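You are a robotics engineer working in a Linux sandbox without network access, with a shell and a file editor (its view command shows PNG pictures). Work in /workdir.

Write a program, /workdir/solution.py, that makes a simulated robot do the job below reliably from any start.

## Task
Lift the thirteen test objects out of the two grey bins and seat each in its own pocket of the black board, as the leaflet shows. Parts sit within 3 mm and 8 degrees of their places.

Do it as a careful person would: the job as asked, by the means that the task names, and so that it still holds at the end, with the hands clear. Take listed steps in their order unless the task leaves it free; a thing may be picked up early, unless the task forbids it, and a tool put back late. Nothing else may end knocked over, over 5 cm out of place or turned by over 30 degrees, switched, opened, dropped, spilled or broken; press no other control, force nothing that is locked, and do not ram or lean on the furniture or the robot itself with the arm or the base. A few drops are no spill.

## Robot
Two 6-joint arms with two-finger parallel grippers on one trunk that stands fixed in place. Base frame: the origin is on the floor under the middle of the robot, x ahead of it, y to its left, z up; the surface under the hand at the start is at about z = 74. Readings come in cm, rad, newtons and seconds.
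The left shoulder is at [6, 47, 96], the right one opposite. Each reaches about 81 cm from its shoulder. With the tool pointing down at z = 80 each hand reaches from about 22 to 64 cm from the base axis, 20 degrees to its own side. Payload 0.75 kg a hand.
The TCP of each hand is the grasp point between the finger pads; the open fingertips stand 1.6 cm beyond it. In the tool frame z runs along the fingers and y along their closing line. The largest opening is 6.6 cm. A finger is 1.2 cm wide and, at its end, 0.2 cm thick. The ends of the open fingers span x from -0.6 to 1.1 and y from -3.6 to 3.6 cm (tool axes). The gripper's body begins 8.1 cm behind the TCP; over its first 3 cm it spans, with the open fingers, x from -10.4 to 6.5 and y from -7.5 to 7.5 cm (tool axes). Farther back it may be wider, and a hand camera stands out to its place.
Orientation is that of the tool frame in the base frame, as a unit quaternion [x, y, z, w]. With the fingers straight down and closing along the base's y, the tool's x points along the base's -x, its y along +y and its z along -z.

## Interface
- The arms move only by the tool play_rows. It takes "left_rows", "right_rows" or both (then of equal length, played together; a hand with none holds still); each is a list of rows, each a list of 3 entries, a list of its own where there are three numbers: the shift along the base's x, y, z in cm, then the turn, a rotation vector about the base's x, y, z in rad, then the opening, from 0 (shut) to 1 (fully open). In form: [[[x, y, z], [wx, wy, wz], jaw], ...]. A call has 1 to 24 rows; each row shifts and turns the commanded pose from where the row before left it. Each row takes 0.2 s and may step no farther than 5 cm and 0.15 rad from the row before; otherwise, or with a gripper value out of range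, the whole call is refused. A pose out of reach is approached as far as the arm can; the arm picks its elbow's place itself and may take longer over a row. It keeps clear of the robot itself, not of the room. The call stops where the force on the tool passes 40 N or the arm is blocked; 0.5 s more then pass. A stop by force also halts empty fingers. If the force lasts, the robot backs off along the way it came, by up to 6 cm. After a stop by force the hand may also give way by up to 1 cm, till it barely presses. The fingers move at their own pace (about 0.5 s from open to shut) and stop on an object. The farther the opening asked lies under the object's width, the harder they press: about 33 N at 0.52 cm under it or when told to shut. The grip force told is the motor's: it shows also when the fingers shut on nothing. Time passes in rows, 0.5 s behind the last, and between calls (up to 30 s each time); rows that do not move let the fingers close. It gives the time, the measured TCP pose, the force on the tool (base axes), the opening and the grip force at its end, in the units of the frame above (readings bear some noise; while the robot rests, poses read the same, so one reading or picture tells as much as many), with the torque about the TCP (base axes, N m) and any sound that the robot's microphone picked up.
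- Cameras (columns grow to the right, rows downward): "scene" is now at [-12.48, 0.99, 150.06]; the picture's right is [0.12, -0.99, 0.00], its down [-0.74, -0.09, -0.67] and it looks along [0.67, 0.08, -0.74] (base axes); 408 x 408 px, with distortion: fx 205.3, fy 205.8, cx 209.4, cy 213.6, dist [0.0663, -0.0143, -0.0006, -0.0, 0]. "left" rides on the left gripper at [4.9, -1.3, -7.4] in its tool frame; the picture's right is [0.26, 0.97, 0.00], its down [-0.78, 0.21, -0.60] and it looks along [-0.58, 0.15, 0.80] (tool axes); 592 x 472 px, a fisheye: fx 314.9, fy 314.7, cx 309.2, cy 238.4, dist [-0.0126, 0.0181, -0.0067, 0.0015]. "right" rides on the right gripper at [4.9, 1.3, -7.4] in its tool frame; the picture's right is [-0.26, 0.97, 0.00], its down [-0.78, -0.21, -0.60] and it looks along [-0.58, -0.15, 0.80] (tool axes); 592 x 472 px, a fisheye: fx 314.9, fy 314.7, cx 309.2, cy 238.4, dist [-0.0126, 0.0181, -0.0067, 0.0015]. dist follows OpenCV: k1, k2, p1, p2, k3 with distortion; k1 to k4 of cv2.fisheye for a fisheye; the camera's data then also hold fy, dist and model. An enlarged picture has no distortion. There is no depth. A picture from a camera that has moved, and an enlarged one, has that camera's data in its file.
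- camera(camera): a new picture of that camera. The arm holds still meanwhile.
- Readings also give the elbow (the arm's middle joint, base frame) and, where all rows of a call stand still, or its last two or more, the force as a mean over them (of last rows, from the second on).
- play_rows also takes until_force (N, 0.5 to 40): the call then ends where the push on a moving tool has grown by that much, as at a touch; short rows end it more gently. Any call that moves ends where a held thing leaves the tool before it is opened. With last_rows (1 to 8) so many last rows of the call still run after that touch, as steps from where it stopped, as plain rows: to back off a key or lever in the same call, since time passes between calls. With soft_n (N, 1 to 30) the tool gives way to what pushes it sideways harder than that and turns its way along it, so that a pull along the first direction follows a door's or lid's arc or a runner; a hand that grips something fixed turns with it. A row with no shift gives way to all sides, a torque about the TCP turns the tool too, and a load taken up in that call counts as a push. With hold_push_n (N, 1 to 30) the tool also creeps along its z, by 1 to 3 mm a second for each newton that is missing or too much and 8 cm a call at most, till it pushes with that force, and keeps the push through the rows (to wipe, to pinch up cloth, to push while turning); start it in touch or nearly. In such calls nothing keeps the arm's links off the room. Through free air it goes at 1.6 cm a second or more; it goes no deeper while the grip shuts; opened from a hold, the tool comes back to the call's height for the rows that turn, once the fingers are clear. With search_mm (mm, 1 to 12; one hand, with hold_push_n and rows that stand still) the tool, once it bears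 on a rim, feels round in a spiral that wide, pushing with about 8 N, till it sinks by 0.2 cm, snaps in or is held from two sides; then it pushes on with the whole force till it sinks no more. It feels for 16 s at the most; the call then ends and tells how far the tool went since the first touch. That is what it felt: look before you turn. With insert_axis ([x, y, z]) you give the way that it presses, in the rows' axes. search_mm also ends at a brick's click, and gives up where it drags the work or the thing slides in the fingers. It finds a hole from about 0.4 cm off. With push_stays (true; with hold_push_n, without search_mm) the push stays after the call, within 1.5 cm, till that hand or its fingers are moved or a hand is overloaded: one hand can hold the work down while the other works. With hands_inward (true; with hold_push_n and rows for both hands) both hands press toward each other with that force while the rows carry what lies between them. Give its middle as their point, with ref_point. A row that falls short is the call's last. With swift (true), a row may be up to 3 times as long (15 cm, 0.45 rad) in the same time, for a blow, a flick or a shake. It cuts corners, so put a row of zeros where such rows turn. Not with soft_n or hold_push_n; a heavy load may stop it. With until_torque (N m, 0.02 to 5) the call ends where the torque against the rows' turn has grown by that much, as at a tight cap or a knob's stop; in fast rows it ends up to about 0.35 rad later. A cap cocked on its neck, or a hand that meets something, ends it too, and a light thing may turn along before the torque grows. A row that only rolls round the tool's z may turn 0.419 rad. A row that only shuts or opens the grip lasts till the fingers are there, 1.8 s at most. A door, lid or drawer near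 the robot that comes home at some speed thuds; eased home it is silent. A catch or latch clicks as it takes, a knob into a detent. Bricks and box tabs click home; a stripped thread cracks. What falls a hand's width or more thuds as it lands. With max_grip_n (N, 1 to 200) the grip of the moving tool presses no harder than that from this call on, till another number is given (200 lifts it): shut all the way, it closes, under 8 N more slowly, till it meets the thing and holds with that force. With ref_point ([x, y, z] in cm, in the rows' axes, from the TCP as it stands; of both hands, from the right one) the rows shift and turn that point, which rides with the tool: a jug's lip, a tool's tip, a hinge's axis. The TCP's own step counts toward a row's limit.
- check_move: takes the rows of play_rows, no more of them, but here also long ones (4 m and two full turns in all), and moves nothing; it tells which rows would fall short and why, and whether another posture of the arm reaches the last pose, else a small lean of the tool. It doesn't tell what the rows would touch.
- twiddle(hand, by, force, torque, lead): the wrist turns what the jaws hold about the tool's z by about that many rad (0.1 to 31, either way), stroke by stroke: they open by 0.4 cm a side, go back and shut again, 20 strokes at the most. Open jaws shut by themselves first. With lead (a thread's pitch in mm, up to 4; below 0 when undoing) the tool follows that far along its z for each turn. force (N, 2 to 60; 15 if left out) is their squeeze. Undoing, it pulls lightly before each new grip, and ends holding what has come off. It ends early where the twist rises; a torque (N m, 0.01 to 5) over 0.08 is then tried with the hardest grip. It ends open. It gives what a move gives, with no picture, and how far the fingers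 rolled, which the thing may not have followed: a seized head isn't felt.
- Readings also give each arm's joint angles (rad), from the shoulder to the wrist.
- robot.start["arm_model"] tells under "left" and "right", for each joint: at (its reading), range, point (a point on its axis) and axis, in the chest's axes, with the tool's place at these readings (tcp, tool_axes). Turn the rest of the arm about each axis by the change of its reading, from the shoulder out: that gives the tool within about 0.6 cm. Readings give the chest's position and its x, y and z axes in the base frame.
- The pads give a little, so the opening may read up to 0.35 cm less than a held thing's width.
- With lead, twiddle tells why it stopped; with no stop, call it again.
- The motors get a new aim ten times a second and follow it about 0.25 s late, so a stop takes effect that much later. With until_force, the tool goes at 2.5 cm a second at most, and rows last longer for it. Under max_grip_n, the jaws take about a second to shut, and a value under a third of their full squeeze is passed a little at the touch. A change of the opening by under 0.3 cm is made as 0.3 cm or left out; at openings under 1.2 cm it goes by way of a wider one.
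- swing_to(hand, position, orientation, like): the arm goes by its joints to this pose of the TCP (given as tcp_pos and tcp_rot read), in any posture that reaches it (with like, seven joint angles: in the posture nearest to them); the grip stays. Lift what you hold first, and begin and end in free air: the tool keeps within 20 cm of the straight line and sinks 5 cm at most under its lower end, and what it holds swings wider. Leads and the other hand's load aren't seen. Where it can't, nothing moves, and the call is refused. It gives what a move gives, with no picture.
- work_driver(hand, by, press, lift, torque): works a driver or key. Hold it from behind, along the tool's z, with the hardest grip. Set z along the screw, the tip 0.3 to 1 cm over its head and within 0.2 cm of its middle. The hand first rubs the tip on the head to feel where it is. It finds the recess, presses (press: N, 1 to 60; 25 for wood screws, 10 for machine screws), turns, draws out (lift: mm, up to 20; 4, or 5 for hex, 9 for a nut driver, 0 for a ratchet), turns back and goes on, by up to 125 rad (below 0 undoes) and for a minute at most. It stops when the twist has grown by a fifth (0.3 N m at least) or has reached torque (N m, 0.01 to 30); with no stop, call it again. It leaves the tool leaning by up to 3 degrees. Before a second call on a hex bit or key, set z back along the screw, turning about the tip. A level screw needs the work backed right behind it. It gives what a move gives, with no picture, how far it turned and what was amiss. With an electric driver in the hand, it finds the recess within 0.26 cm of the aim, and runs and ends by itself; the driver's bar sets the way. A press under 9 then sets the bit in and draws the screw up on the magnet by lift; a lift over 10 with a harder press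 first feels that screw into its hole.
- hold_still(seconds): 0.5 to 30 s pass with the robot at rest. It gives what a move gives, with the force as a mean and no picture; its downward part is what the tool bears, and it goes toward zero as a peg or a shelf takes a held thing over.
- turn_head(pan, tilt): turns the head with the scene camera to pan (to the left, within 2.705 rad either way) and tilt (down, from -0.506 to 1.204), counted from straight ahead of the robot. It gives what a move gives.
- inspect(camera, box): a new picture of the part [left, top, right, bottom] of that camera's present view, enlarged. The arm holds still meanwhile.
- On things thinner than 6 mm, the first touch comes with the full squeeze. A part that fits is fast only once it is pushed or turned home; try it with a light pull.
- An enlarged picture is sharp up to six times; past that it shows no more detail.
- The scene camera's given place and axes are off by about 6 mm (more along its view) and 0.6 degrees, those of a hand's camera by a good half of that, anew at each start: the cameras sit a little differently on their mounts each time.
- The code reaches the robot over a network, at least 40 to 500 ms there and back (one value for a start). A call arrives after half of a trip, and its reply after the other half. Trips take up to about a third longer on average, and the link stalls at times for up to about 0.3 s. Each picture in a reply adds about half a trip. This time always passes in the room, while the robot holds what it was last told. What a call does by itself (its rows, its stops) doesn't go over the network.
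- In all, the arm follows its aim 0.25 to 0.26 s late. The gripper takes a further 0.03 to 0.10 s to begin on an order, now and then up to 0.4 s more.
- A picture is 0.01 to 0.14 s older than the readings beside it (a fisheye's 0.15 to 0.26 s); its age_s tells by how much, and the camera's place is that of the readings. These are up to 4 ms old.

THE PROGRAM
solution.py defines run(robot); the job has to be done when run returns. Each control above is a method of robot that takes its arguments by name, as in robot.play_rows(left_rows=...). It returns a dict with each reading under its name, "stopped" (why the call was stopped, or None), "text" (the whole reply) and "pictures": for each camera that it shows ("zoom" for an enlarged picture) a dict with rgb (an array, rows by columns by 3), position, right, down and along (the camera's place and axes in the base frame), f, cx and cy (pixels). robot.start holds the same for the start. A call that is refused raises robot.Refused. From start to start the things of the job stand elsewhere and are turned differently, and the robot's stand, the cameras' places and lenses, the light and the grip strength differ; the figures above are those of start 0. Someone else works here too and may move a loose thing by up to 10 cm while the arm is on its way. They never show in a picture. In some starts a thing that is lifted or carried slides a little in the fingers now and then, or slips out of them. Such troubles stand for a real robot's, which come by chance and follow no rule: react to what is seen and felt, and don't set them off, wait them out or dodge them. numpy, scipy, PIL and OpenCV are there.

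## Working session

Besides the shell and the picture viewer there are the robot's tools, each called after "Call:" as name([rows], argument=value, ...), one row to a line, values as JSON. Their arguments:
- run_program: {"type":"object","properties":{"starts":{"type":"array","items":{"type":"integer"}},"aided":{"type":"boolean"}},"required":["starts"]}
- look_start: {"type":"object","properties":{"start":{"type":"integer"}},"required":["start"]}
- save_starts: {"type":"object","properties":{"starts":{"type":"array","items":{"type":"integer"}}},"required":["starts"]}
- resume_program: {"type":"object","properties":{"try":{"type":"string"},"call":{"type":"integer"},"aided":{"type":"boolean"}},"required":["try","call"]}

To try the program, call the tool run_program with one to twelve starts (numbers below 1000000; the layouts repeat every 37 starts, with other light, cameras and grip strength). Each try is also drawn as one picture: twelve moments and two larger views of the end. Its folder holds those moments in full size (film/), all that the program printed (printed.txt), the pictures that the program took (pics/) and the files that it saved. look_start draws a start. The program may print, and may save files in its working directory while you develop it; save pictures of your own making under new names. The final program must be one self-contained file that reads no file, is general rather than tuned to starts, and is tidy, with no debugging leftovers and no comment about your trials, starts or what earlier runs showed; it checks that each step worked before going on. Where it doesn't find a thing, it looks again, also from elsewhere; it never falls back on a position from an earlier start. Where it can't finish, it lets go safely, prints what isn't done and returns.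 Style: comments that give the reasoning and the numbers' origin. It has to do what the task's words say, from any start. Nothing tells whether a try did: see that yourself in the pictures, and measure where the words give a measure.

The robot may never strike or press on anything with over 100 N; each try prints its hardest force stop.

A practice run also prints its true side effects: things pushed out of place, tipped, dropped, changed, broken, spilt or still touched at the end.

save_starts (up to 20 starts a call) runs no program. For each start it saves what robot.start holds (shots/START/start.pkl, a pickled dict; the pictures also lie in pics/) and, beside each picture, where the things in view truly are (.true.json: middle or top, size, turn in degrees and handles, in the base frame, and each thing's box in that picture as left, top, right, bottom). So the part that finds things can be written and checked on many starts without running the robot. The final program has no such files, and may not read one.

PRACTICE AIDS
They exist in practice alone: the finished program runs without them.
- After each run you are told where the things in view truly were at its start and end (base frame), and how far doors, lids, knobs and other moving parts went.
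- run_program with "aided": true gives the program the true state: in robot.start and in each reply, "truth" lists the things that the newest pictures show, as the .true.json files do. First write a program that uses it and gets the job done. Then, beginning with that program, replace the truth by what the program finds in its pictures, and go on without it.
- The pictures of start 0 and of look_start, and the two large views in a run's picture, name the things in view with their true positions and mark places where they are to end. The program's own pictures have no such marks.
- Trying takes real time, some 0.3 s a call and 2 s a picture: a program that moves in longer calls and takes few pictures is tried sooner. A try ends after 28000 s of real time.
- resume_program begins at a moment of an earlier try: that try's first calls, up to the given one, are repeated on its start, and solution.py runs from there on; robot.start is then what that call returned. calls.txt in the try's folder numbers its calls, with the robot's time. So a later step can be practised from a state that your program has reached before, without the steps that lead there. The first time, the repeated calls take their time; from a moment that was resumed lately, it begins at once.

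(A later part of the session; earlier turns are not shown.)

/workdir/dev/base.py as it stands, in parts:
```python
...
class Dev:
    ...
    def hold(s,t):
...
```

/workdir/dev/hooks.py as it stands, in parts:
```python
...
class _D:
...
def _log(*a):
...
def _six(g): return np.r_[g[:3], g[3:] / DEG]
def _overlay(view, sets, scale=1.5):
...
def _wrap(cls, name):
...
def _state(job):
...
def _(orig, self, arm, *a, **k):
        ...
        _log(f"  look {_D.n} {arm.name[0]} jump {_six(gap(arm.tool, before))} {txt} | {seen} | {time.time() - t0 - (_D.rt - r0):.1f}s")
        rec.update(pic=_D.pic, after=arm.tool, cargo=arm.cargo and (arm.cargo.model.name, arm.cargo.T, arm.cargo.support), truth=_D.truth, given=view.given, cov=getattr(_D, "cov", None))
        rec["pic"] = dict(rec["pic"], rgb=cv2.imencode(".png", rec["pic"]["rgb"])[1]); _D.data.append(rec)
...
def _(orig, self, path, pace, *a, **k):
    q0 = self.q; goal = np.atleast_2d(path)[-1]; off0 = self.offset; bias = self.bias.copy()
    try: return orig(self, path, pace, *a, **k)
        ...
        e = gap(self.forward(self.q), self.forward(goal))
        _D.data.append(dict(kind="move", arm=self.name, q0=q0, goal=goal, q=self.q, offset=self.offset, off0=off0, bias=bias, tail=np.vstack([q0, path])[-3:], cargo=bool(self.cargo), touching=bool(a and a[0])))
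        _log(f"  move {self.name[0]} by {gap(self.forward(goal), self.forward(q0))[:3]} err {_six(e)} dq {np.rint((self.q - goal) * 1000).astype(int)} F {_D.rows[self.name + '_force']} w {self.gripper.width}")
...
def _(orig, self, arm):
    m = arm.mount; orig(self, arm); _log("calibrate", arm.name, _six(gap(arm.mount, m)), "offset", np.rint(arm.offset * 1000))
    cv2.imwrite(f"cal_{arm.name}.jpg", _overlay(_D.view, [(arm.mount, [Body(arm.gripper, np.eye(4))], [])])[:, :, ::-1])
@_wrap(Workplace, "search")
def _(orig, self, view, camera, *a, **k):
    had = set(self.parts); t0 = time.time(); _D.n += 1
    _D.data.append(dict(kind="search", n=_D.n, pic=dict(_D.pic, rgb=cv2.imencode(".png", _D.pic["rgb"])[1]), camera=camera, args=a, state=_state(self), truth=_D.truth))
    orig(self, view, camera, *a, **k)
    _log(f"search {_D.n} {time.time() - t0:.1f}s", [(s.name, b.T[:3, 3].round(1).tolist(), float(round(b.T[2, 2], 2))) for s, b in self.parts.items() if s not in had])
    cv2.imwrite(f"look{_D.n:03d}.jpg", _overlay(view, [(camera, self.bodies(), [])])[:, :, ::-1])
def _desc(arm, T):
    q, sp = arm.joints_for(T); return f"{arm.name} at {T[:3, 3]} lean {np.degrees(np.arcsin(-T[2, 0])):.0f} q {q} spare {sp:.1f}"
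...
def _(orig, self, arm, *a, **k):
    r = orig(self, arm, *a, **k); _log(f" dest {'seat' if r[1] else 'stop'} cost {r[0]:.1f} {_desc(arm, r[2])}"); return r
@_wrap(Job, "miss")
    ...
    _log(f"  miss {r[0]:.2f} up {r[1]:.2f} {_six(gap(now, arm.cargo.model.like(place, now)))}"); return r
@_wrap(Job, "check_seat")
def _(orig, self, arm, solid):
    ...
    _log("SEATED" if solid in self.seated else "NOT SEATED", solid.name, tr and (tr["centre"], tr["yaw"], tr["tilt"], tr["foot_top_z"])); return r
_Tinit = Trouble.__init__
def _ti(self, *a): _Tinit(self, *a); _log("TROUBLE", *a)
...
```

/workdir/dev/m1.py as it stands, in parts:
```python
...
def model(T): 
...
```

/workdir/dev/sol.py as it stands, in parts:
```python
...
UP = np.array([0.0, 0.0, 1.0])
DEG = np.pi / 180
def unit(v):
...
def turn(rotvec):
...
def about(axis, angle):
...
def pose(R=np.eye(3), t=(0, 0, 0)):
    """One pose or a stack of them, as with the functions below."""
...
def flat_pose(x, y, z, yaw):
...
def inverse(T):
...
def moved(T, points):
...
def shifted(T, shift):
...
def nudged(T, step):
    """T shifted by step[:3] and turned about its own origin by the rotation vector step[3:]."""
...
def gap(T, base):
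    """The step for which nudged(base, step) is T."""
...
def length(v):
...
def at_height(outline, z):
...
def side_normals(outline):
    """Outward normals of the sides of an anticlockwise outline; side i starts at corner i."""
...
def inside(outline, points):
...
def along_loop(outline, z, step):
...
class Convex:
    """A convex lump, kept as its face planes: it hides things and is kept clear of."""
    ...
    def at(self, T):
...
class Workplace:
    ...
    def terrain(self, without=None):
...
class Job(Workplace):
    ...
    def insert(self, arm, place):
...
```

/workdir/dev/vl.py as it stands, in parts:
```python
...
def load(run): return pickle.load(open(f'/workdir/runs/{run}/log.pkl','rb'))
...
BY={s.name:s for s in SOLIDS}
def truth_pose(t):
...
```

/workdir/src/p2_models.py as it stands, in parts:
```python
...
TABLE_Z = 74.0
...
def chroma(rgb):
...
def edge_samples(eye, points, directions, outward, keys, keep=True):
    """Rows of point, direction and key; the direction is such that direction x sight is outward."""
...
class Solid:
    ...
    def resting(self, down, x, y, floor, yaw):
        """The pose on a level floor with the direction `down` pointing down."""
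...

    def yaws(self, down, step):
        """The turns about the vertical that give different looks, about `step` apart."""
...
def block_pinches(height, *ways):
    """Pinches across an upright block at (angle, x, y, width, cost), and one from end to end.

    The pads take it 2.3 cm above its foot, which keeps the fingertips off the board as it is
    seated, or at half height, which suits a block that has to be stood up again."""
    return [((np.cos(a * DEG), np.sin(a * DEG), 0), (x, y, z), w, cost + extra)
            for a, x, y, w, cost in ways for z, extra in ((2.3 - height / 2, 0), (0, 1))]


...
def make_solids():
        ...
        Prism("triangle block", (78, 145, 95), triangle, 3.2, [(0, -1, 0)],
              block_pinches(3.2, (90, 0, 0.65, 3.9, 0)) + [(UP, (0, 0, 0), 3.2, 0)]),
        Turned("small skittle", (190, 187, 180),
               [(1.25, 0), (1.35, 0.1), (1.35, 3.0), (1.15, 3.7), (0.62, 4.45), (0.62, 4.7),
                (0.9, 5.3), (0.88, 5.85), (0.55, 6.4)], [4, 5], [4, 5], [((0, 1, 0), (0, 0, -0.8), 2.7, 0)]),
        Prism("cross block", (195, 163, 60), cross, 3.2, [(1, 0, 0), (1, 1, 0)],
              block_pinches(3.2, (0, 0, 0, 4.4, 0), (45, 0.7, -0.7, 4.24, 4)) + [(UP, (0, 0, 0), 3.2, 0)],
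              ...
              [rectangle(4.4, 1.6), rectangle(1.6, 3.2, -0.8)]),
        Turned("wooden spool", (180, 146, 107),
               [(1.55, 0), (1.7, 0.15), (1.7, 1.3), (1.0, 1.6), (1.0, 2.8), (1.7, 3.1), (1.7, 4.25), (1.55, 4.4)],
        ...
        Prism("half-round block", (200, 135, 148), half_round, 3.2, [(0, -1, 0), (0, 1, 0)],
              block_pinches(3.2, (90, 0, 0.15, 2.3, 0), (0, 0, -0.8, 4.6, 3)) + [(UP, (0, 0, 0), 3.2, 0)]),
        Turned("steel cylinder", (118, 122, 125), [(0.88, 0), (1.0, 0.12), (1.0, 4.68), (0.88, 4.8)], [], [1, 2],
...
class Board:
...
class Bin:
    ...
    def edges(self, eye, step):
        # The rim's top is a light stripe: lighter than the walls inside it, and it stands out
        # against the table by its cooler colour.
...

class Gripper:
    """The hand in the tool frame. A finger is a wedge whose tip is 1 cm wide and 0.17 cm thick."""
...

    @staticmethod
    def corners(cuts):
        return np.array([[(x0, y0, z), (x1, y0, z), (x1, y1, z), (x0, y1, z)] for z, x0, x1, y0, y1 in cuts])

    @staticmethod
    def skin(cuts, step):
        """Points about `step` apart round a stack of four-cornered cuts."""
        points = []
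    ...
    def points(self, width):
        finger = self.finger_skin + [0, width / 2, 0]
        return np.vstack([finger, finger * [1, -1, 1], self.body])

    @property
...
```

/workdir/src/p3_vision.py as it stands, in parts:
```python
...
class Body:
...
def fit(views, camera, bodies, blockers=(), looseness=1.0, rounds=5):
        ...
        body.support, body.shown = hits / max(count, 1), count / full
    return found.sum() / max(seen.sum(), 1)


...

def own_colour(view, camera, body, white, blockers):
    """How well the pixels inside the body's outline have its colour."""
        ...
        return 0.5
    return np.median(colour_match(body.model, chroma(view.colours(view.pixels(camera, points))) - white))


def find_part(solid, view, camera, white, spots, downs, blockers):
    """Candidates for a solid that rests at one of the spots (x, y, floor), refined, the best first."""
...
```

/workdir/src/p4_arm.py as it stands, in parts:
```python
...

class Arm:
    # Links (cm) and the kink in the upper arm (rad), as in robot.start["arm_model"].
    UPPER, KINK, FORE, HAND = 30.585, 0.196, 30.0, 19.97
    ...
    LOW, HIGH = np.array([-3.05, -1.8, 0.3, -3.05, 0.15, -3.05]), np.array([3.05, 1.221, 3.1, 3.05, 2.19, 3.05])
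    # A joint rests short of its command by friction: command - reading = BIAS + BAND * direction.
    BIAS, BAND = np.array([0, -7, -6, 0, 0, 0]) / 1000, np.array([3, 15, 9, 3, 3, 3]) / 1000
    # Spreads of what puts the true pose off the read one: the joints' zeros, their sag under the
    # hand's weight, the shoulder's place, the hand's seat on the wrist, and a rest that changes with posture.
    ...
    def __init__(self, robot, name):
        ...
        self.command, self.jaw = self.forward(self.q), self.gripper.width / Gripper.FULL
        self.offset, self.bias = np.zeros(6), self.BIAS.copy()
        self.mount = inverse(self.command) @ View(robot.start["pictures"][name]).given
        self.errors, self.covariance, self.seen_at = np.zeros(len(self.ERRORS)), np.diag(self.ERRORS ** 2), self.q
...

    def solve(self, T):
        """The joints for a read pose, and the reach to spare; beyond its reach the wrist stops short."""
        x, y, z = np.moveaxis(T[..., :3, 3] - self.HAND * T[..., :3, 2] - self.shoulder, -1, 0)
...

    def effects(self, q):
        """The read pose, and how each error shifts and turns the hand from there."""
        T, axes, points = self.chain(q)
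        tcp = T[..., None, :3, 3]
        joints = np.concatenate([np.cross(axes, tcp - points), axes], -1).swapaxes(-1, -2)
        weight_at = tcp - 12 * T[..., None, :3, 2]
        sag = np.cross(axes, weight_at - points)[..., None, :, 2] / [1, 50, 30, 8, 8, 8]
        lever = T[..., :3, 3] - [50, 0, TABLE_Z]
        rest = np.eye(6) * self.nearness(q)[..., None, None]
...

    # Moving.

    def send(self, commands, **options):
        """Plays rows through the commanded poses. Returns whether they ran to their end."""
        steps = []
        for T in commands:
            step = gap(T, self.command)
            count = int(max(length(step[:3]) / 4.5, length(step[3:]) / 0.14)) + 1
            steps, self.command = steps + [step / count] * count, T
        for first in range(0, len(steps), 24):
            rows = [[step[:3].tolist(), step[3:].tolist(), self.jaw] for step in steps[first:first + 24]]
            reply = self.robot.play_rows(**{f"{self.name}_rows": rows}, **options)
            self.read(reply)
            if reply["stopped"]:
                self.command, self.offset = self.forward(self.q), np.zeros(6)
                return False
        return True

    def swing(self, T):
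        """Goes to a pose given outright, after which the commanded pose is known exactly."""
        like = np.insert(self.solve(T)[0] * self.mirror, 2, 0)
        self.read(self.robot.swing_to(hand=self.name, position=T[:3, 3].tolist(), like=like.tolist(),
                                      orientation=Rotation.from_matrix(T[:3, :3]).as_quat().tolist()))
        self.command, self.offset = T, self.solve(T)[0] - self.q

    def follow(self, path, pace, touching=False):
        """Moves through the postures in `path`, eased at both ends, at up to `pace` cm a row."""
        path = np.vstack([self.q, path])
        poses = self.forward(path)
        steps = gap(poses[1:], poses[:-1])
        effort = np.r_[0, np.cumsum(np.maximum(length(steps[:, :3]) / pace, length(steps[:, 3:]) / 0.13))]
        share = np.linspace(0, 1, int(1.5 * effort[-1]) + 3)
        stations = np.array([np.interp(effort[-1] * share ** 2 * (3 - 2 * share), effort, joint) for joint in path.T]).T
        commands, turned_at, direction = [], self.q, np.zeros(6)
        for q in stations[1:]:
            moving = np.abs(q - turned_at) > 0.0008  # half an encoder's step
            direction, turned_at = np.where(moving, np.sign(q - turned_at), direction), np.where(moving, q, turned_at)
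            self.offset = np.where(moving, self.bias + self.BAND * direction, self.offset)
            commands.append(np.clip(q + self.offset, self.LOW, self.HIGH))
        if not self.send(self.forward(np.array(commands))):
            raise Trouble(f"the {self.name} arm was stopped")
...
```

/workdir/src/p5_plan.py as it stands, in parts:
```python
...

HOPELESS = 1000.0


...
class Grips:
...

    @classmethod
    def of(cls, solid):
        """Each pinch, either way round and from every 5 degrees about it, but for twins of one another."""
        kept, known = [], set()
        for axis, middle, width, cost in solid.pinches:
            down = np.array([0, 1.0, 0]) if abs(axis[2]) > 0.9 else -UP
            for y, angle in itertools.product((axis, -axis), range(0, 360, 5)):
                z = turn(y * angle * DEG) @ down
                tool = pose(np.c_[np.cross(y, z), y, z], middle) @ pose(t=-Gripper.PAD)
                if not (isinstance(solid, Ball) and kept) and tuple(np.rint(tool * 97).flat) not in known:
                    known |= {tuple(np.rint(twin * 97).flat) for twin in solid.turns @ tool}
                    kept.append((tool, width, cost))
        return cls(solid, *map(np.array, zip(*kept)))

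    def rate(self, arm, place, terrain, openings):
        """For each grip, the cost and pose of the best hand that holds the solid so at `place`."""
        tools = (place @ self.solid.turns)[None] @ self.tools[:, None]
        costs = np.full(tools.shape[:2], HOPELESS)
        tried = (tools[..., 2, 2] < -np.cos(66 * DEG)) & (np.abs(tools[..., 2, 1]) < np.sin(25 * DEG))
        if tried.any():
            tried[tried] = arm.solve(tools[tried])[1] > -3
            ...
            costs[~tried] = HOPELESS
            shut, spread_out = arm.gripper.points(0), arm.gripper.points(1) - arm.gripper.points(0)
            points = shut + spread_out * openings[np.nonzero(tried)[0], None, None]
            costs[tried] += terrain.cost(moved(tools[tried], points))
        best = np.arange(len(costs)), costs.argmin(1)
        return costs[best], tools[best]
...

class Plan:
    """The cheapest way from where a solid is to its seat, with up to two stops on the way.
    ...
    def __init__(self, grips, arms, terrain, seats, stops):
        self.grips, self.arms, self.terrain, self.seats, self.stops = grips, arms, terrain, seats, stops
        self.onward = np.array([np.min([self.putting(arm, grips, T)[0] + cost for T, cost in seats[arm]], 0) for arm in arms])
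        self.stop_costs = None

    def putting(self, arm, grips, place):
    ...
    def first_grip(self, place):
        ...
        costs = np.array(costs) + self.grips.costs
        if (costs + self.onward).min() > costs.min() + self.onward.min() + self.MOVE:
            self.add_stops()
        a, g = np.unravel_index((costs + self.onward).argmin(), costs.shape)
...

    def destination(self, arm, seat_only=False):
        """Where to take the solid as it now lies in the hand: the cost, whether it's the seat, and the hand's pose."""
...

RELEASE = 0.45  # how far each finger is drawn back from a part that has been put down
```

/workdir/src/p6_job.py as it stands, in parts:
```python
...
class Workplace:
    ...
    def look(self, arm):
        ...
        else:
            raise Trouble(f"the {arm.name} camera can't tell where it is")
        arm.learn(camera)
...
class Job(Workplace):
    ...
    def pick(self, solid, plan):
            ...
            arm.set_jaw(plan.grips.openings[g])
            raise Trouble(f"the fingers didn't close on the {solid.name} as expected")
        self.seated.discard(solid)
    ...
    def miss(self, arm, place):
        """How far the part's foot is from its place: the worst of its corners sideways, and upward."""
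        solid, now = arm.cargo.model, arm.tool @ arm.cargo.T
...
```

View /workdir/dev/a.png

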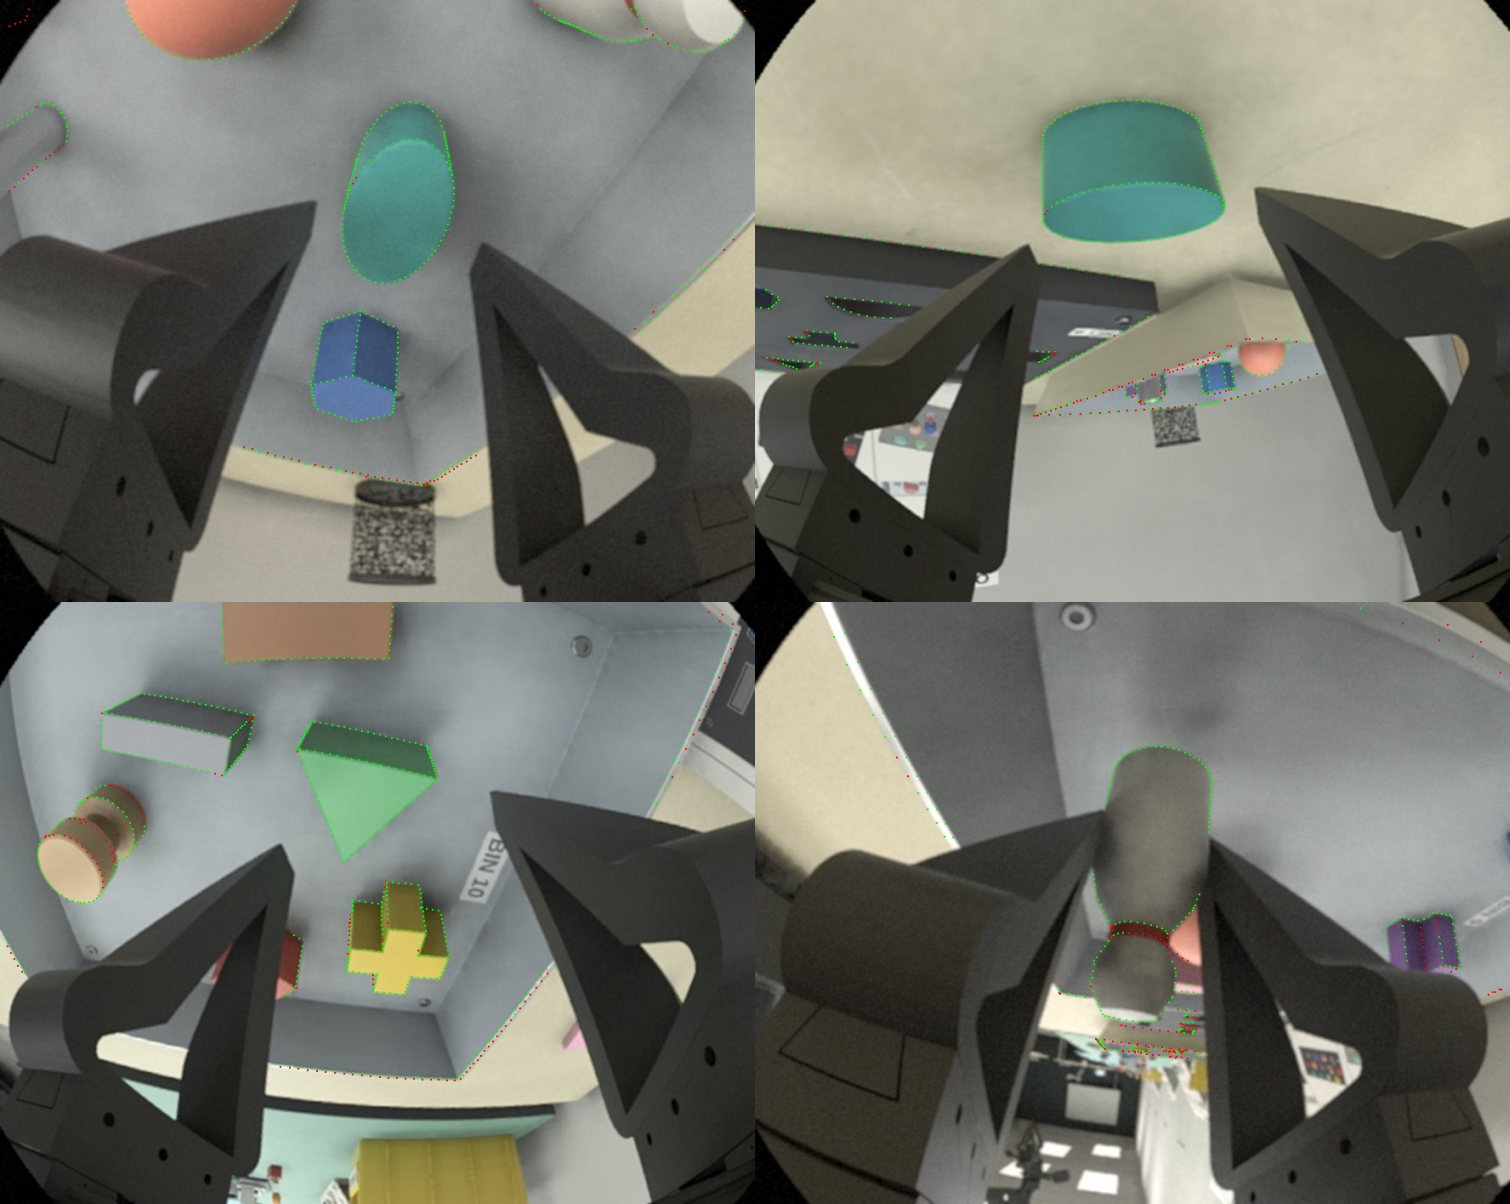

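```bash
cd /workdir && python - <<'EOF'
import re
p='src/p4_arm.py'; s=open(p).read()
s=s.replace('''    # A joint rests short of its command by friction: command - reading = BIAS + BAND * direction.
    BIAS, BAND = np.array([0, -7, -6, 0, 0, 0]) / 1000, np.array([3, 15, 9, 3, 3, 3]) / 1000
''','''    # A joint rests off its command (mrad) by a constant, by its sag for each cm of the weight's lever,
    # and by friction. These measured means and spreads only start the estimate, which learns from every move.
    LAGS = np.array([(0, 0, 2.8), (0, 0.42, 2.2), (0, 0.2, 2.2), (0, 1.5, 2.8), (0, 0.6, 2.8), (0, 0, 2.8)])
    LAG_SPREADS = np.array([(1.5, 0, 1.2), (3, 0.1, 0.9), (3, 0.1, 1), (2, 0.8, 1.5), (2, 0.4, 1.5), (2, 0, 1.5)])
    LAG_SCATTER = np.array([1.0, 2.5, 4.0, 2.5, 3.0, 2.5])
''')
s=s.replace('''        self.offset, self.bias = np.zeros(6), self.BIAS.copy()
''','''        self.offset, self.adrift = np.zeros(6), True  # adrift: the commanded pose isn't known exactly
        self.lags, self.lag_covariance = self.LAGS.copy(), np.eye(3) * self.LAG_SPREADS[:, None] ** 2
''')
s=s.replace('''    def effects(self, q):
        """The read pose, and how each error shifts and turns the hand from there."""
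        T, axes, points = self.chain(q)
        tcp = T[..., None, :3, 3]
        joints = np.concatenate([np.cross(axes, tcp - points), axes], -1).swapaxes(-1, -2)
        weight_at = tcp - 12 * T[..., None, :3, 2]
        sag = np.cross(axes, weight_at - points)[..., None, :, 2] / [1, 50, 30, 8, 8, 8]
''','''    def effects(self, q):
        """The read pose, and how each error shifts and turns the hand from there."""
        T, axes, points = self.chain(q)
        joints = np.concatenate([np.cross(axes, T[..., None, :3, 3] - points), axes], -1).swapaxes(-1, -2)
        sag = self.levers(T, axes, points)[..., None, :] / [1, 50, 30, 8, 8, 8]  # as shares of the usual levers
''')
s=s.replace('''    def solve(self, T):
''','''    @staticmethod
    def levers(T, axes, points):
        """The lever about each joint of the hand's weight, which is taken to act 12 cm behind the TCP."""
        return np.cross(axes, T[..., None, :3, 3] - 12 * T[..., None, :3, 2] - points)[..., 2]

    def solve(self, T):
''')
i=s.index('    # Moving.')
s=s[:i]+'''    # Moving.

    def send(self, commands):
        """Plays rows through the commanded poses."""
        rows = []
        for T in commands:
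            step = gap(T, self.command)
            for left in range(int(max(length(step[:3]) / 4.5, length(step[3:]) / 0.14)) + 1, 0, -1):
                # The robot rounds what it is sent; rounding here keeps track of its commanded pose.
                step = gap(T, self.command) / left
                rows.append([step[:3].round(2).tolist(), step[3:].round(3).tolist(), round(self.jaw, 2)])
                self.command = nudged(self.command, np.r_[rows[-1][0], rows[-1][1]])
        for first in range(0, len(rows), 24):
            reply = self.robot.play_rows(**{f"{self.name}_rows": rows[first:first + 24]})
            self.read(reply)
            if reply["stopped"]:
                self.command, self.offset, self.adrift = self.forward(self.q), np.zeros(6), True
                raise Trouble(f"the {self.name} arm was stopped: {reply['stopped']}")
            if self.cargo and self.gripper.width < 0.5:
                self.command, self.offset, self.adrift = self.forward(self.q), np.zeros(6), True
                raise Trouble(f"the {self.cargo.model.name} has slipped out")

    def swing(self, T):
        """Goes to a pose given outright, after which the commanded pose is known exactly."""
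        like = np.insert(self.solve(T)[0] * self.mirror, 2, 0)
        position, orientation = T[:3, 3].round(2), Rotation.from_matrix(T[:3, :3]).as_quat().round(3)
        self.read(self.robot.swing_to(hand=self.name, position=position.tolist(), orientation=orientation.tolist(),
                                      like=like.tolist()))
        self.command, self.adrift = pose(Rotation.from_quat(orientation).as_matrix(), position), False
        self.offset = self.solve(self.command)[0] - self.q

    def lag_terms(self, q, direction):
        levers = self.levers(*self.chain(q))
        return np.stack([1 + 0 * levers, levers, direction * np.maximum(np.abs(levers) / 10, 1)], -1)

    def learn_lags(self, direction):
        """One step of recursive least squares for each joint that has just moved."""
        terms = self.lag_terms(self.q, direction)
        self.lag_covariance[:, 0, 0] += 0.3 ** 2
        shared = (self.lag_covariance @ terms[..., None])[..., 0] * np.abs(direction)[:, None]
        gain = shared / ((shared * terms).sum(1) + self.LAG_SCATTER ** 2)[:, None]
        surprise = 1000 * self.offset - (terms * self.lags).sum(1)
        self.lags += gain * np.clip(surprise, -4 * self.LAG_SCATTER, 4 * self.LAG_SCATTER)[:, None]
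        self.lag_covariance -= gain[:, :, None] * shared[:, None]

    def follow(self, path, pace, touching=False):
        """Moves through the postures in `path` at up to `pace` cm a row.

        Each joint's command leads it by its lag, so where a joint turns back its slack is taken up first."""
        commands, last, turned_at, direction = [self.q + self.offset], self.q, self.q, np.zeros(6)
        for q in path:
            moving = np.abs(q - turned_at) > 0.0008  # half an encoder's step
            direction, turned_at = np.where(moving, np.sign(q - turned_at), direction), np.where(moving, q, turned_at)
            lead = np.where(direction, (self.lag_terms(q, direction) * self.lags).sum(1) / 1000, self.offset)
            commands, last = commands + [last + lead, q + lead], q
        commands = np.clip(commands, self.LOW, self.HIGH)
        steps = gap(self.forward(commands[1:]), self.forward(commands[:-1]))
        way = np.r_[0, np.cumsum(np.maximum(length(steps[:, :3]), 20 * length(steps[:, 3:])))]
        # The arm strays by about a twentieth of its step and takes some six rows to get over it, so
        # the last rows shrink by 0.3 each; it then lands within about a millimetre.
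        stations, step = [0.0], 0.0
        while len(stations) < 2 or stations[-1] < way[-1]:
            step = min(pace, step + 0.6, 0.3 * (way[-1] - stations[-1]) + 0.025)
            stations.append(stations[-1] + step)
        self.send(self.forward(np.array([np.interp(stations[1:], way, joint) for joint in commands.T]).T))
        self.offset = commands[-1] - self.q
        if not (touching or self.adrift):
            self.learn_lags(direction)

    def line_to(self, T, pace=1.2, touching=False):
        """Moves the hand in a straight line to the true pose T."""
        start = self.tool
        shares = np.linspace(0, 1, int(length(gap(T, start)[:3]) / 0.5) + 2)[1:, None]
        self.follow(self.joints_for(nudged(start, gap(T, start) * shares))[0], pace, touching)

    def set_jaw(self, width):
        self.jaw = float(np.clip(width / Gripper.FULL, 0, 1))
        self.send([self.command])

    def points(self):
        """Points round the hand and what it holds, in the tool's frame."""
        points = self.gripper.points(max(self.gripper.width, self.jaw * Gripper.FULL))
        return points if self.cargo is None else np.vstack([points, moved(self.cargo.T, self.cargo.model.hull.corners)])

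    def rise(self, terrain):
        """Goes straight up till the hand and what it holds are clear for travel."""
        for _ in range(3):
            lift = terrain.lift(self.tool[None], self.points())[0] + 3 * self.adrift
            if lift < 0.6:
                break
            self.line_to(shifted(self.tool, UP * lift))
            if self.adrift:
                self.swing(self.forward(self.q + self.offset))

    def travel(self, T, terrain):
        """Goes by the joints to T, or to where it is clear above T, and over all that lies between."""
        self.rise(terrain)
        if self.adrift:
            self.swing(self.forward(self.q + self.offset))
        poses = self.true(np.linspace(self.q, self.joints_for(T)[0], 41))
        heights, lowest = poses[:, 2, 3], poses[:, 2, 3] + terrain.lift(poses, self.points())
        way = np.r_[0, np.cumsum(length(gap(poses[1:], poses[:-1]) * [1, 1, 0, 8, 8, 8]))]
        # Where the hand is fast it strays more, so it gets up to 1 cm more room there.
        lowest += np.minimum(np.minimum(way, way[-1] - way) / 6, 1)
        # Climbs start early, at a slope of 1 in 1, and there are no dips between two humps.
        wanted = np.maximum((lowest - np.abs(way - way[:, None])).max(1), np.linspace(heights[0], T[2, 3], len(way)))
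        wanted = np.minimum(np.maximum.accumulate(wanted), np.maximum.accumulate(wanted[::-1])[::-1])
        self.follow(self.joints_for(shifted(poses, np.outer(wanted - heights, UP)))[0], 2.6)
'''
open(p,'w').write(s)

p='src/p2_models.py'; s=open(p).read()
a=s.index("        # The rim's top is a light stripe"); b=s.index("class Gripper")
s=s[:a]+'''        # The rim stands out by its colour, which is cooler than the table's and than that of its outer walls.
        points, directions, side = along_loop(self.rim, self.DEPTH, 1.5 * step)
        outward = at_height(side_normals(self.rim)[side], 0)
        return edge_samples(eye, points, directions, outward, unit(np.array([-0.5, -0.3, 0.8])))


'''+s[b:]
open(p,'w').write(s)
p='src/p3_vision.py'; s=open(p).read()
s=s.replace("    return found.sum() / max(seen.sum(), 1)\n","    return found.sum() / (seen.sum() + 15)  # a handful of samples proves nothing\n")
open(p,'w').write(s)
EOF
cat dev/pl1.py; cat dev/v5.py | head -40
```

```text
from vl import *
import glob,json
class Fake:
    def __init__(s,i): s.start=pickle.load(open(f'/workdir/shots/{i}/start.pkl','rb'))
Y0=[5,5,0,10,5,5,-5,10,5,5,5,-5]
t0=time.time(); GR={s:Grips.of(s) for s in SOLIDS}; print({s.name[:5]:(len(s.turns),len(GR[s].tools)) for s in SOLIDS},time.time()-t0)
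def desc(arm,T):
    q,sp=arm.joints_for(T); return '%s lean %3.0f q4 %.2f q5 %5.2f spare %4.1f'%(arm.name[0],np.degrees(np.arcsin(-T[2,0])),q[4],q[5],sp)
for i in map(int,sys.argv[1:]):
    r=Fake(i); arms=[Arm(r,'left'),Arm(r,'right')]
    if i==0:
        for a in arms: print(gap(a.tool,pose(Rotation.from_quat(r.start[a.name+'_tcp_rot']).as_matrix(),r.start[a.name+'_tcp_pos'])),a.solve(a.tool)[0]-a.q,len(a.points()))
    t=json.load(open(glob.glob(f'/workdir/shots/{i}/pics/*scene.true.json')[0])); t=t if isinstance(t,list) else t.get('things',t)
    parts={BY[x['name']]:Body(BY[x['name']],truth_pose(x)) for x in t if x['name'] in BY}
    B=flat_pose(60 if i==10 else 55,Y0[i],75.8,-90*DEG); board=Body(Board(),B)
    bins=[Body(Bin(),B@pose(t=(sg*Bin.OFFSET,0,Bin.FLOOR_Z-Board.TOP_Z))) for sg in(-1,1)]
    extra=[Convex(np.vstack([at_height(k.model.floor,z) for z in(0,-.4)])).at(k.T) for k in bins]+[Convex([(x,y,z) for x in(-38,38) for y,z in((12.5,-1.8),(27,25),(35,25),(35,-1.8))]).at(B)]
    print('== layout',i); moves=0
    for s in SOLIDS:
        t0=time.time(); ter=Terrain([l for b in [board,*bins,*[p for k,p in parts.items() if k is not s]] for l in b.lumps]+extra); t1=time.time()
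        seat=shifted(B@board.model.seat(s),UP*0.3); seats={}
        for a in arms:
            ax=unit(np.cross(UP,a.shoulder-seat[:3,3])); foot=seat[:3,3]-UP*s.height/2
            seats[a]=[(pose(t=foot)@pose(turn(ax*l*DEG))@pose(t=-foot)@shifted(seat,UP*l*0.04),c) for l,c in((0,0),(4,4),(8,10))]
        stops=[(s.resting(-UP,B[0,3]-19,y,TABLE_Z,yaw),0) for y in(-14,0,14) for yaw in s.yaws(-UP,15*DEG)]
        plan=Plan(GR[s],arms,ter,seats,stops); place=parts[s].T; txt=''
        for k in range(4):
            c,arm,g,T=plan.first_grip(place); arm.cargo=Body(s,inverse(GR[s].tools[g])); arm.gripper.width=GR[s].widths[g]
            c2,is_seat,T2=plan.destination(arm); moves+=1
            txt+=' | %.1f w%.1f %s'%(c,GR[s].widths[g],desc(arm,T))+(' -> %.1f %s'%(c2,desc(arm,T2)) if is_seat else '')
            place=T2@arm.cargo.T
            if is_seat: break
            if isinstance(s,Ball): place=pose(t=place[:3,3])
        print('%-6s %.1fs'%(s.name[:6],time.time()-t0),txt); parts[s]=Body(s,B@board.model.seat(s))
    print('moves',moves)
from vl import *
ims=[]
for i in range(12):
    s=pickle.load(open(f'/workdir/shots/{i}/start.pkl','rb')); p=s['pictures']['scene']; v=View(p)
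    # dark blob nearest to the expected place
    g=grid((20,.25),(35,.25))+[55,0]; P=at_height(g,75.8); loc=(P-v.given[:3,3])@v.given[:3,:3]; xy=loc[:,:2]/loc[:,2:]; r2=(xy**2).sum(1,keepdims=True)
    uv=xy*(1+p['dist'][0]*r2+p['dist'][1]*r2**2)*v.f+v.centre
    im=cv2.remap(v.rgb,uv.reshape(161,281,2).astype(np.float32),None,cv2.INTER_LINEAR)[::-1,::-1].copy()
    im[80,:]=im[80,:]//2+[120,0,0]; im[:,140]=im[:,140]//2+[120,0,0]
    cv2.putText(im,str(i),(5,20),0,.6,(0,0,255),2); ims.append(cv2.resize(im,None,fx=1.6,fy=1.6))
save('a.png',ims,4)
```

```bash
cd /workdir && python - <<'EOF'
p='src/p5_plan.py'; s=open(p).read()
s=s.replace('''HOPELESS = 1000.0
''','''HOPELESS, AWKWARD = 1000.0, 30.0  # costs; a move that is easy in every way costs about 1
RELEASE = 0.45  # how far each finger is drawn back from a part that has been put down
''')
s=s[:s.index('\n\nRELEASE = 0.45  # how far each finger is drawn back from a part that has been put down',s.index('class Plan'))]+'\n'
a=s.index("    @classmethod\n    def of"); b=s.index("    def rate(self")
s=s[:a]+'''    @classmethod
    def of(cls, solid, thorough):
        """Each pinch, either way round and from every 5 degrees about it, but for twins of one another.

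        A thorough set also has the awkward pinches, and all of them with the fingertips 0.3 cm less deep."""
        kept, known = [], set()
        for (axis, middle, width, cost), back in itertools.product(solid.pinches, (0, 0.3) if thorough else (0,)):
            if cost >= 5 and not thorough:
                continue
            down = np.array([0, 1.0, 0]) if abs(axis[2]) > 0.9 else -UP
            ways = [(axis, 0)] if isinstance(solid, Ball) else itertools.product((axis, -axis), range(0, 360, 5))
            for y, angle in ways:
                z = turn(y * angle * DEG) @ down
                tool = pose(np.c_[np.cross(y, z), y, z], middle - back * z) @ pose(t=-Gripper.PAD)
                if tuple(np.rint(tool * 97).flat) not in known:
                    known |= {tuple(np.rint(twin * 97).flat) for twin in solid.turns @ tool}
                    kept.append((tool, width, cost + 10 * back))
        return cls(solid, *map(np.array, zip(*kept)))

'''+s[b:]
s=s.replace("np.sin(25 * DEG))","np.sin(22 * DEG))")
s=s.replace('''            shut, spread_out = arm.gripper.points(0), arm.gripper.points(1) - arm.gripper.points(0)
            points = shut + spread_out * openings[np.nonzero(tried)[0], None, None]
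            costs[tried] += terrain.cost(moved(tools[tried], points))
''','''            costs[tried] += terrain.cost(moved(tools[tried], arm.gripper.points(openings[np.nonzero(tried)[0]])))
''')
a=s.index("    def destination")
s=s[:a]+'''    def destination(self, arm):
        """Where to take the solid as it now lies in the hand: the cost, the solid's place and the hand's pose."""
        grip = Grips(self.grips.solid, inverse(arm.cargo.T)[None], np.array([arm.gripper.width]), np.zeros(1))

        def rated(places):
            return [(costs[0] + cost, T, tools[0]) for T, cost in places for costs, tools in [self.putting(arm, grip, T)]]

        options = rated(self.seats[arm])
        if min(option[0] for option in options) > min(self.direct.min() + 2 * self.MOVE, HOPELESS - 1):
            self.add_stops()
            options += rated([(T, cost / 2 + rest) for (T, cost), rest in zip(self.stops, self.stop_costs)])
        return min(options, key=lambda option: option[0])
'''
s=s.replace('''        self.onward = np.array([np.min([self.putting(arm, grips, T)[0] + cost for T, cost in seats[arm]], 0) for arm in arms])
        self.stop_costs = None
''','''        # For each arm and grip, the cost of the rest of the way: straight to the seat, and by any way.
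        self.direct = np.array([np.min([self.putting(arm, grips, T)[0] + cost for T, cost in seats[arm]], 0) for arm in arms])
        self.onward, self.stop_costs = self.direct, None
''')
s=s.replace('''        if (costs + self.onward).min() > costs.min() + self.onward.min() + self.MOVE:
''','''        if (costs + self.direct).min() > costs.min() + self.direct.min() + self.MOVE:
''')
open(p,'w').write(s)

p='src/p2_models.py'; s=open(p).read()
s=s.replace('''        finger = self.finger_skin + [0, width / 2, 0]
        return np.vstack([finger, finger * [1, -1, 1], self.body])
''','''        """Points round the hand, for one opening or a stack of them."""
        finger = self.finger_skin + np.multiply.outer(width, [[0, 0.5, 0]])
        body = np.broadcast_to(self.body, np.shape(width) + self.body.shape)
        return np.concatenate([finger, finger * [1, -1, 1], body], -2)
''')
s=s.replace('''    The pads take it 2.3 cm above its foot, which keeps the fingertips off the board as it is
    seated, or at half height, which suits a block that has to be stood up again."""
    return [((np.cos(a * DEG), np.sin(a * DEG), 0), (x, y, z), w, cost + extra)
            for a, x, y, w, cost in ways for z, extra in ((2.3 - height / 2, 0), (0, 1))]''','''    The pads take it 2.3 cm above its foot, which keeps the fingertips off the board as it is
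    seated, or at half height, which suits a block that has to be stood up again, or just under
    its top, which gains a little reach."""
    return [((np.cos(a * DEG), np.sin(a * DEG), 0), (x, y, z), w, cost + extra)
            for a, x, y, w, cost in ways for z, extra in ((2.3 - height / 2, 0), (0, 1), (height / 2 - 0.45, 5))]''')
s=s.replace('''    """Pinches across an upright block at (angle, x, y, width, cost), and one from end to end.
''','''    """Pinches across an upright block at (angle, x, y, width, cost).
''')
s=s.replace('''block_pinches(3.2, (90, 0, 0.65, 3.9, 0)) + [(UP, (0, 0, 0), 3.2, 0)]),''','''block_pinches(3.2, (90, 0, 0.65, 3.9, 0)) + [(UP, (0, 0, 0), 3.2, 0), ((1, 0, 0), (0, -0.2, 0), 4.0, 25)]),''')
s=s.replace('''[((0, 1, 0), (0, 0, -0.8), 2.7, 0)]),''','''
               [((0, 1, 0), (0, 0, -0.8), 2.7, 0), ((0, 1, 0), (0, 0, 2.3), 1.8, 5)]),''').replace("[4, 5], [4, 5], \n","[4, 5], [4, 5],\n")
s=s.replace("(0, 0, -0.8, 4.6, 3))","(0, 0, -0.4, 4.5, 3))")
open(p,'w').write(s)

p='src/p3_vision.py'; s=open(p).read()
a=s.index("def find_part")
s=s[:a]+'''def find_part(solid, view, camera, spots, downs, sigma, blockers):
    """Candidates for a solid that rests at one of the spots (x, y, floor), refined and scored."""
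    uv = view.pixels(camera, spots + UP * min(solid.height / 2, 1.4))
    spots = spots[view.contains(uv) & (colour_match(solid, chroma(view.colours(uv)) - view.white) > 0.15)]
    if not len(spots):
        return []
    # Within a cell the line of sight changes by 2 degrees either way, so one outline serves all of it.
    cell = 0.07 * np.linalg.norm(spots.mean(0) - camera[:3, 3])
    _, group = np.unique(np.c_[np.floor(spots[:, :2] / cell), spots[:, 2]], axis=0, return_inverse=True)
    candidates = []
    for own in (spots[group == k] for k in range(group.max() + 1)):
        middle = own.mean(0)
        for down in downs:
            candidates += [best_shift(view, camera, solid, solid.resting(down, *middle, yaw), own - middle)
                           for yaw in solid.yaws(down, 12 * DEG)]
    bodies = [Body(solid, T, sigma) for T in distinct([c for c in candidates if c[0] > 0.2], min(4 + 2 * len(downs), 16), 0.9)]
    in_camera = [lump.at(inverse(camera)) for lump in blockers]
    for body in bodies:
        fit([view], Body(None, camera), [body], in_camera, rounds=4)
        body.score = body.support * min(1, 0.4 + body.shown) * (0.4 + 0.6 * own_colour(view, camera, body, blockers))
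    return bodies
'''
s=s.replace("def own_colour(view, camera, body, white, blockers):","def own_colour(view, camera, body, blockers):").replace("chroma(view.colours(view.pixels(camera, points))) - white))","chroma(view.colours(view.pixels(camera, points))) - view.white))")
open(p,'w').write(s)

p='src/p2_models.py'; s=open(p).read()
s=s.replace('''    def yaws(self, down, step):''','''    def slants(self):
        """Downward directions about 20 degrees apart that all look different, for a solid that lies askew."""
        heights = np.linspace(-1, 1, 400)
        spiral = np.arange(400) * 2.4  # the golden angle spreads them evenly over a sphere
        kept = []
        for down in np.c_[np.sqrt(1 - heights ** 2) * [np.cos(spiral), np.sin(spiral)], heights[None]].T if False else \\
                np.c_[np.sqrt(1 - heights ** 2) * np.cos(spiral), np.sqrt(1 - heights ** 2) * np.sin(spiral), heights]:
            if all((self.turns[:, :3, :3] @ down @ other).max() < np.cos(18 * DEG) for other in kept):
                kept.append(down)
        return kept

    def yaws(self, down, step):''')
s=s.replace('''        heights = np.linspace(-1, 1, 400)
        spiral = np.arange(400) * 2.4  # the golden angle spreads them evenly over a sphere
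        kept = []
        for down in np.c_[np.sqrt(1 - heights ** 2) * [np.cos(spiral), np.sin(spiral)], heights[None]].T if False else \\
                np.c_[np.sqrt(1 - heights ** 2) * np.cos(spiral), np.sqrt(1 - heights ** 2) * np.sin(spiral), heights]:
''','''        z, spiral = np.linspace(-1, 1, 400), np.arange(400) * 2.4  # the golden angle spreads them evenly
        kept = []
        for down in np.c_[np.sqrt(1 - z * z) * np.cos(spiral), np.sqrt(1 - z * z) * np.sin(spiral), z]:
''')
open(p,'w').write(s)
EOF
cat > src/p6_workplace.py <<'EOF'
# ----------------------------------------------------------------------------------------------
# The workplace: what stands where, and the looks that tell it.
# ----------------------------------------------------------------------------------------------

# How far a part may be from where it was last seen: on a level floor, askew, and in its pocket's play.
LEVEL = spread((0.15, 0.15, 0.02), (0.3, 0.3, 2))
ASKEW = spread(0.25, 4)
SEATED = spread((0.06, 0.06, 0.03), (0.5, 0.5, 1.5))


def placed(solid, T, sigma):
    """A part at rest. Turns mean nothing for the ball, whose grips are counted from no turn."""
    if isinstance(solid, Ball):
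        return Body(solid, pose(t=T[:3, 3]), sigma * [1, 1, 1, 1e-3, 1e-3, 1e-3])
    return Body(solid, T, sigma)


class Workplace:
    def __init__(self, robot):
        self.robot, self.arms = robot, [Arm(robot, "left"), Arm(robot, "right")]
        self.board, self.bins, self.scene, self.wide = None, [], None, None
        self.parts = {}  # the parts that rest somewhere known, as Bodies
        self.seated = set()
        self.last_seen = {}  # where each missing part was
        self.mirages = []  # (solid, position) of finds that a closer look didn't bear out
        self.casts = {}  # each camera's colour cast

    def seat(self, solid):
        return self.board.T @ self.board.model.seat(solid)

    def bodies(self, without=()):
        return [self.board, *self.bins, *[part for solid, part in self.parts.items() if solid not in without]]

    def terrain(self, without=()):
        if self.board is None:
            return Terrain([])
        floors = [Convex(np.vstack([at_height(box.model.floor, z) for z in (0, -1)])).at(box.T) for box in self.bins]
        # The leaflet leans back from at least 2 cm behind the board; this wedge takes it in wherever it stands.
        leaflet = Convex([(x, y, z) for x in (-38, 38) for y, z in ((12.5, -2), (27, 25), (35, 25), (35, -2))])
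        return Terrain([lump for body in self.bodies(without) for lump in body.lumps] + floors + [leaflet.at(self.board.T)])

    def lose(self, solid, position):
        self.parts.pop(solid, None)
        self.seated.discard(solid)
        self.last_seen[solid] = np.r_[position[:2], Board.TOP_Z]

    def tint(self, name, view, camera):
        """Gives a view its camera's colour cast, taken from the board and the bins, which are nearly neutral."""
        uv = view.pixels(camera, np.vstack([moved(body.T, at_height(grid((10, 1), (10, 1)), 0))
                                            for body in (self.board, *self.bins)]))
        if view.contains(uv).sum() > 200:
            self.casts[name] = np.median(chroma(view.colours(uv[view.contains(uv)])), 0) - chroma((128, 131, 136))
        view.white = self.casts.get(name, view.white)
        return view

    def search(self, view, camera, solids, middle, half, askew=False, blockers=(), least=0.55):
        """Seeks some parts in a square round `middle`. A find that scores over `least` replaces what was known."""
        step = 2.3 * length(middle - camera[:3, 3]) / view.f[0]
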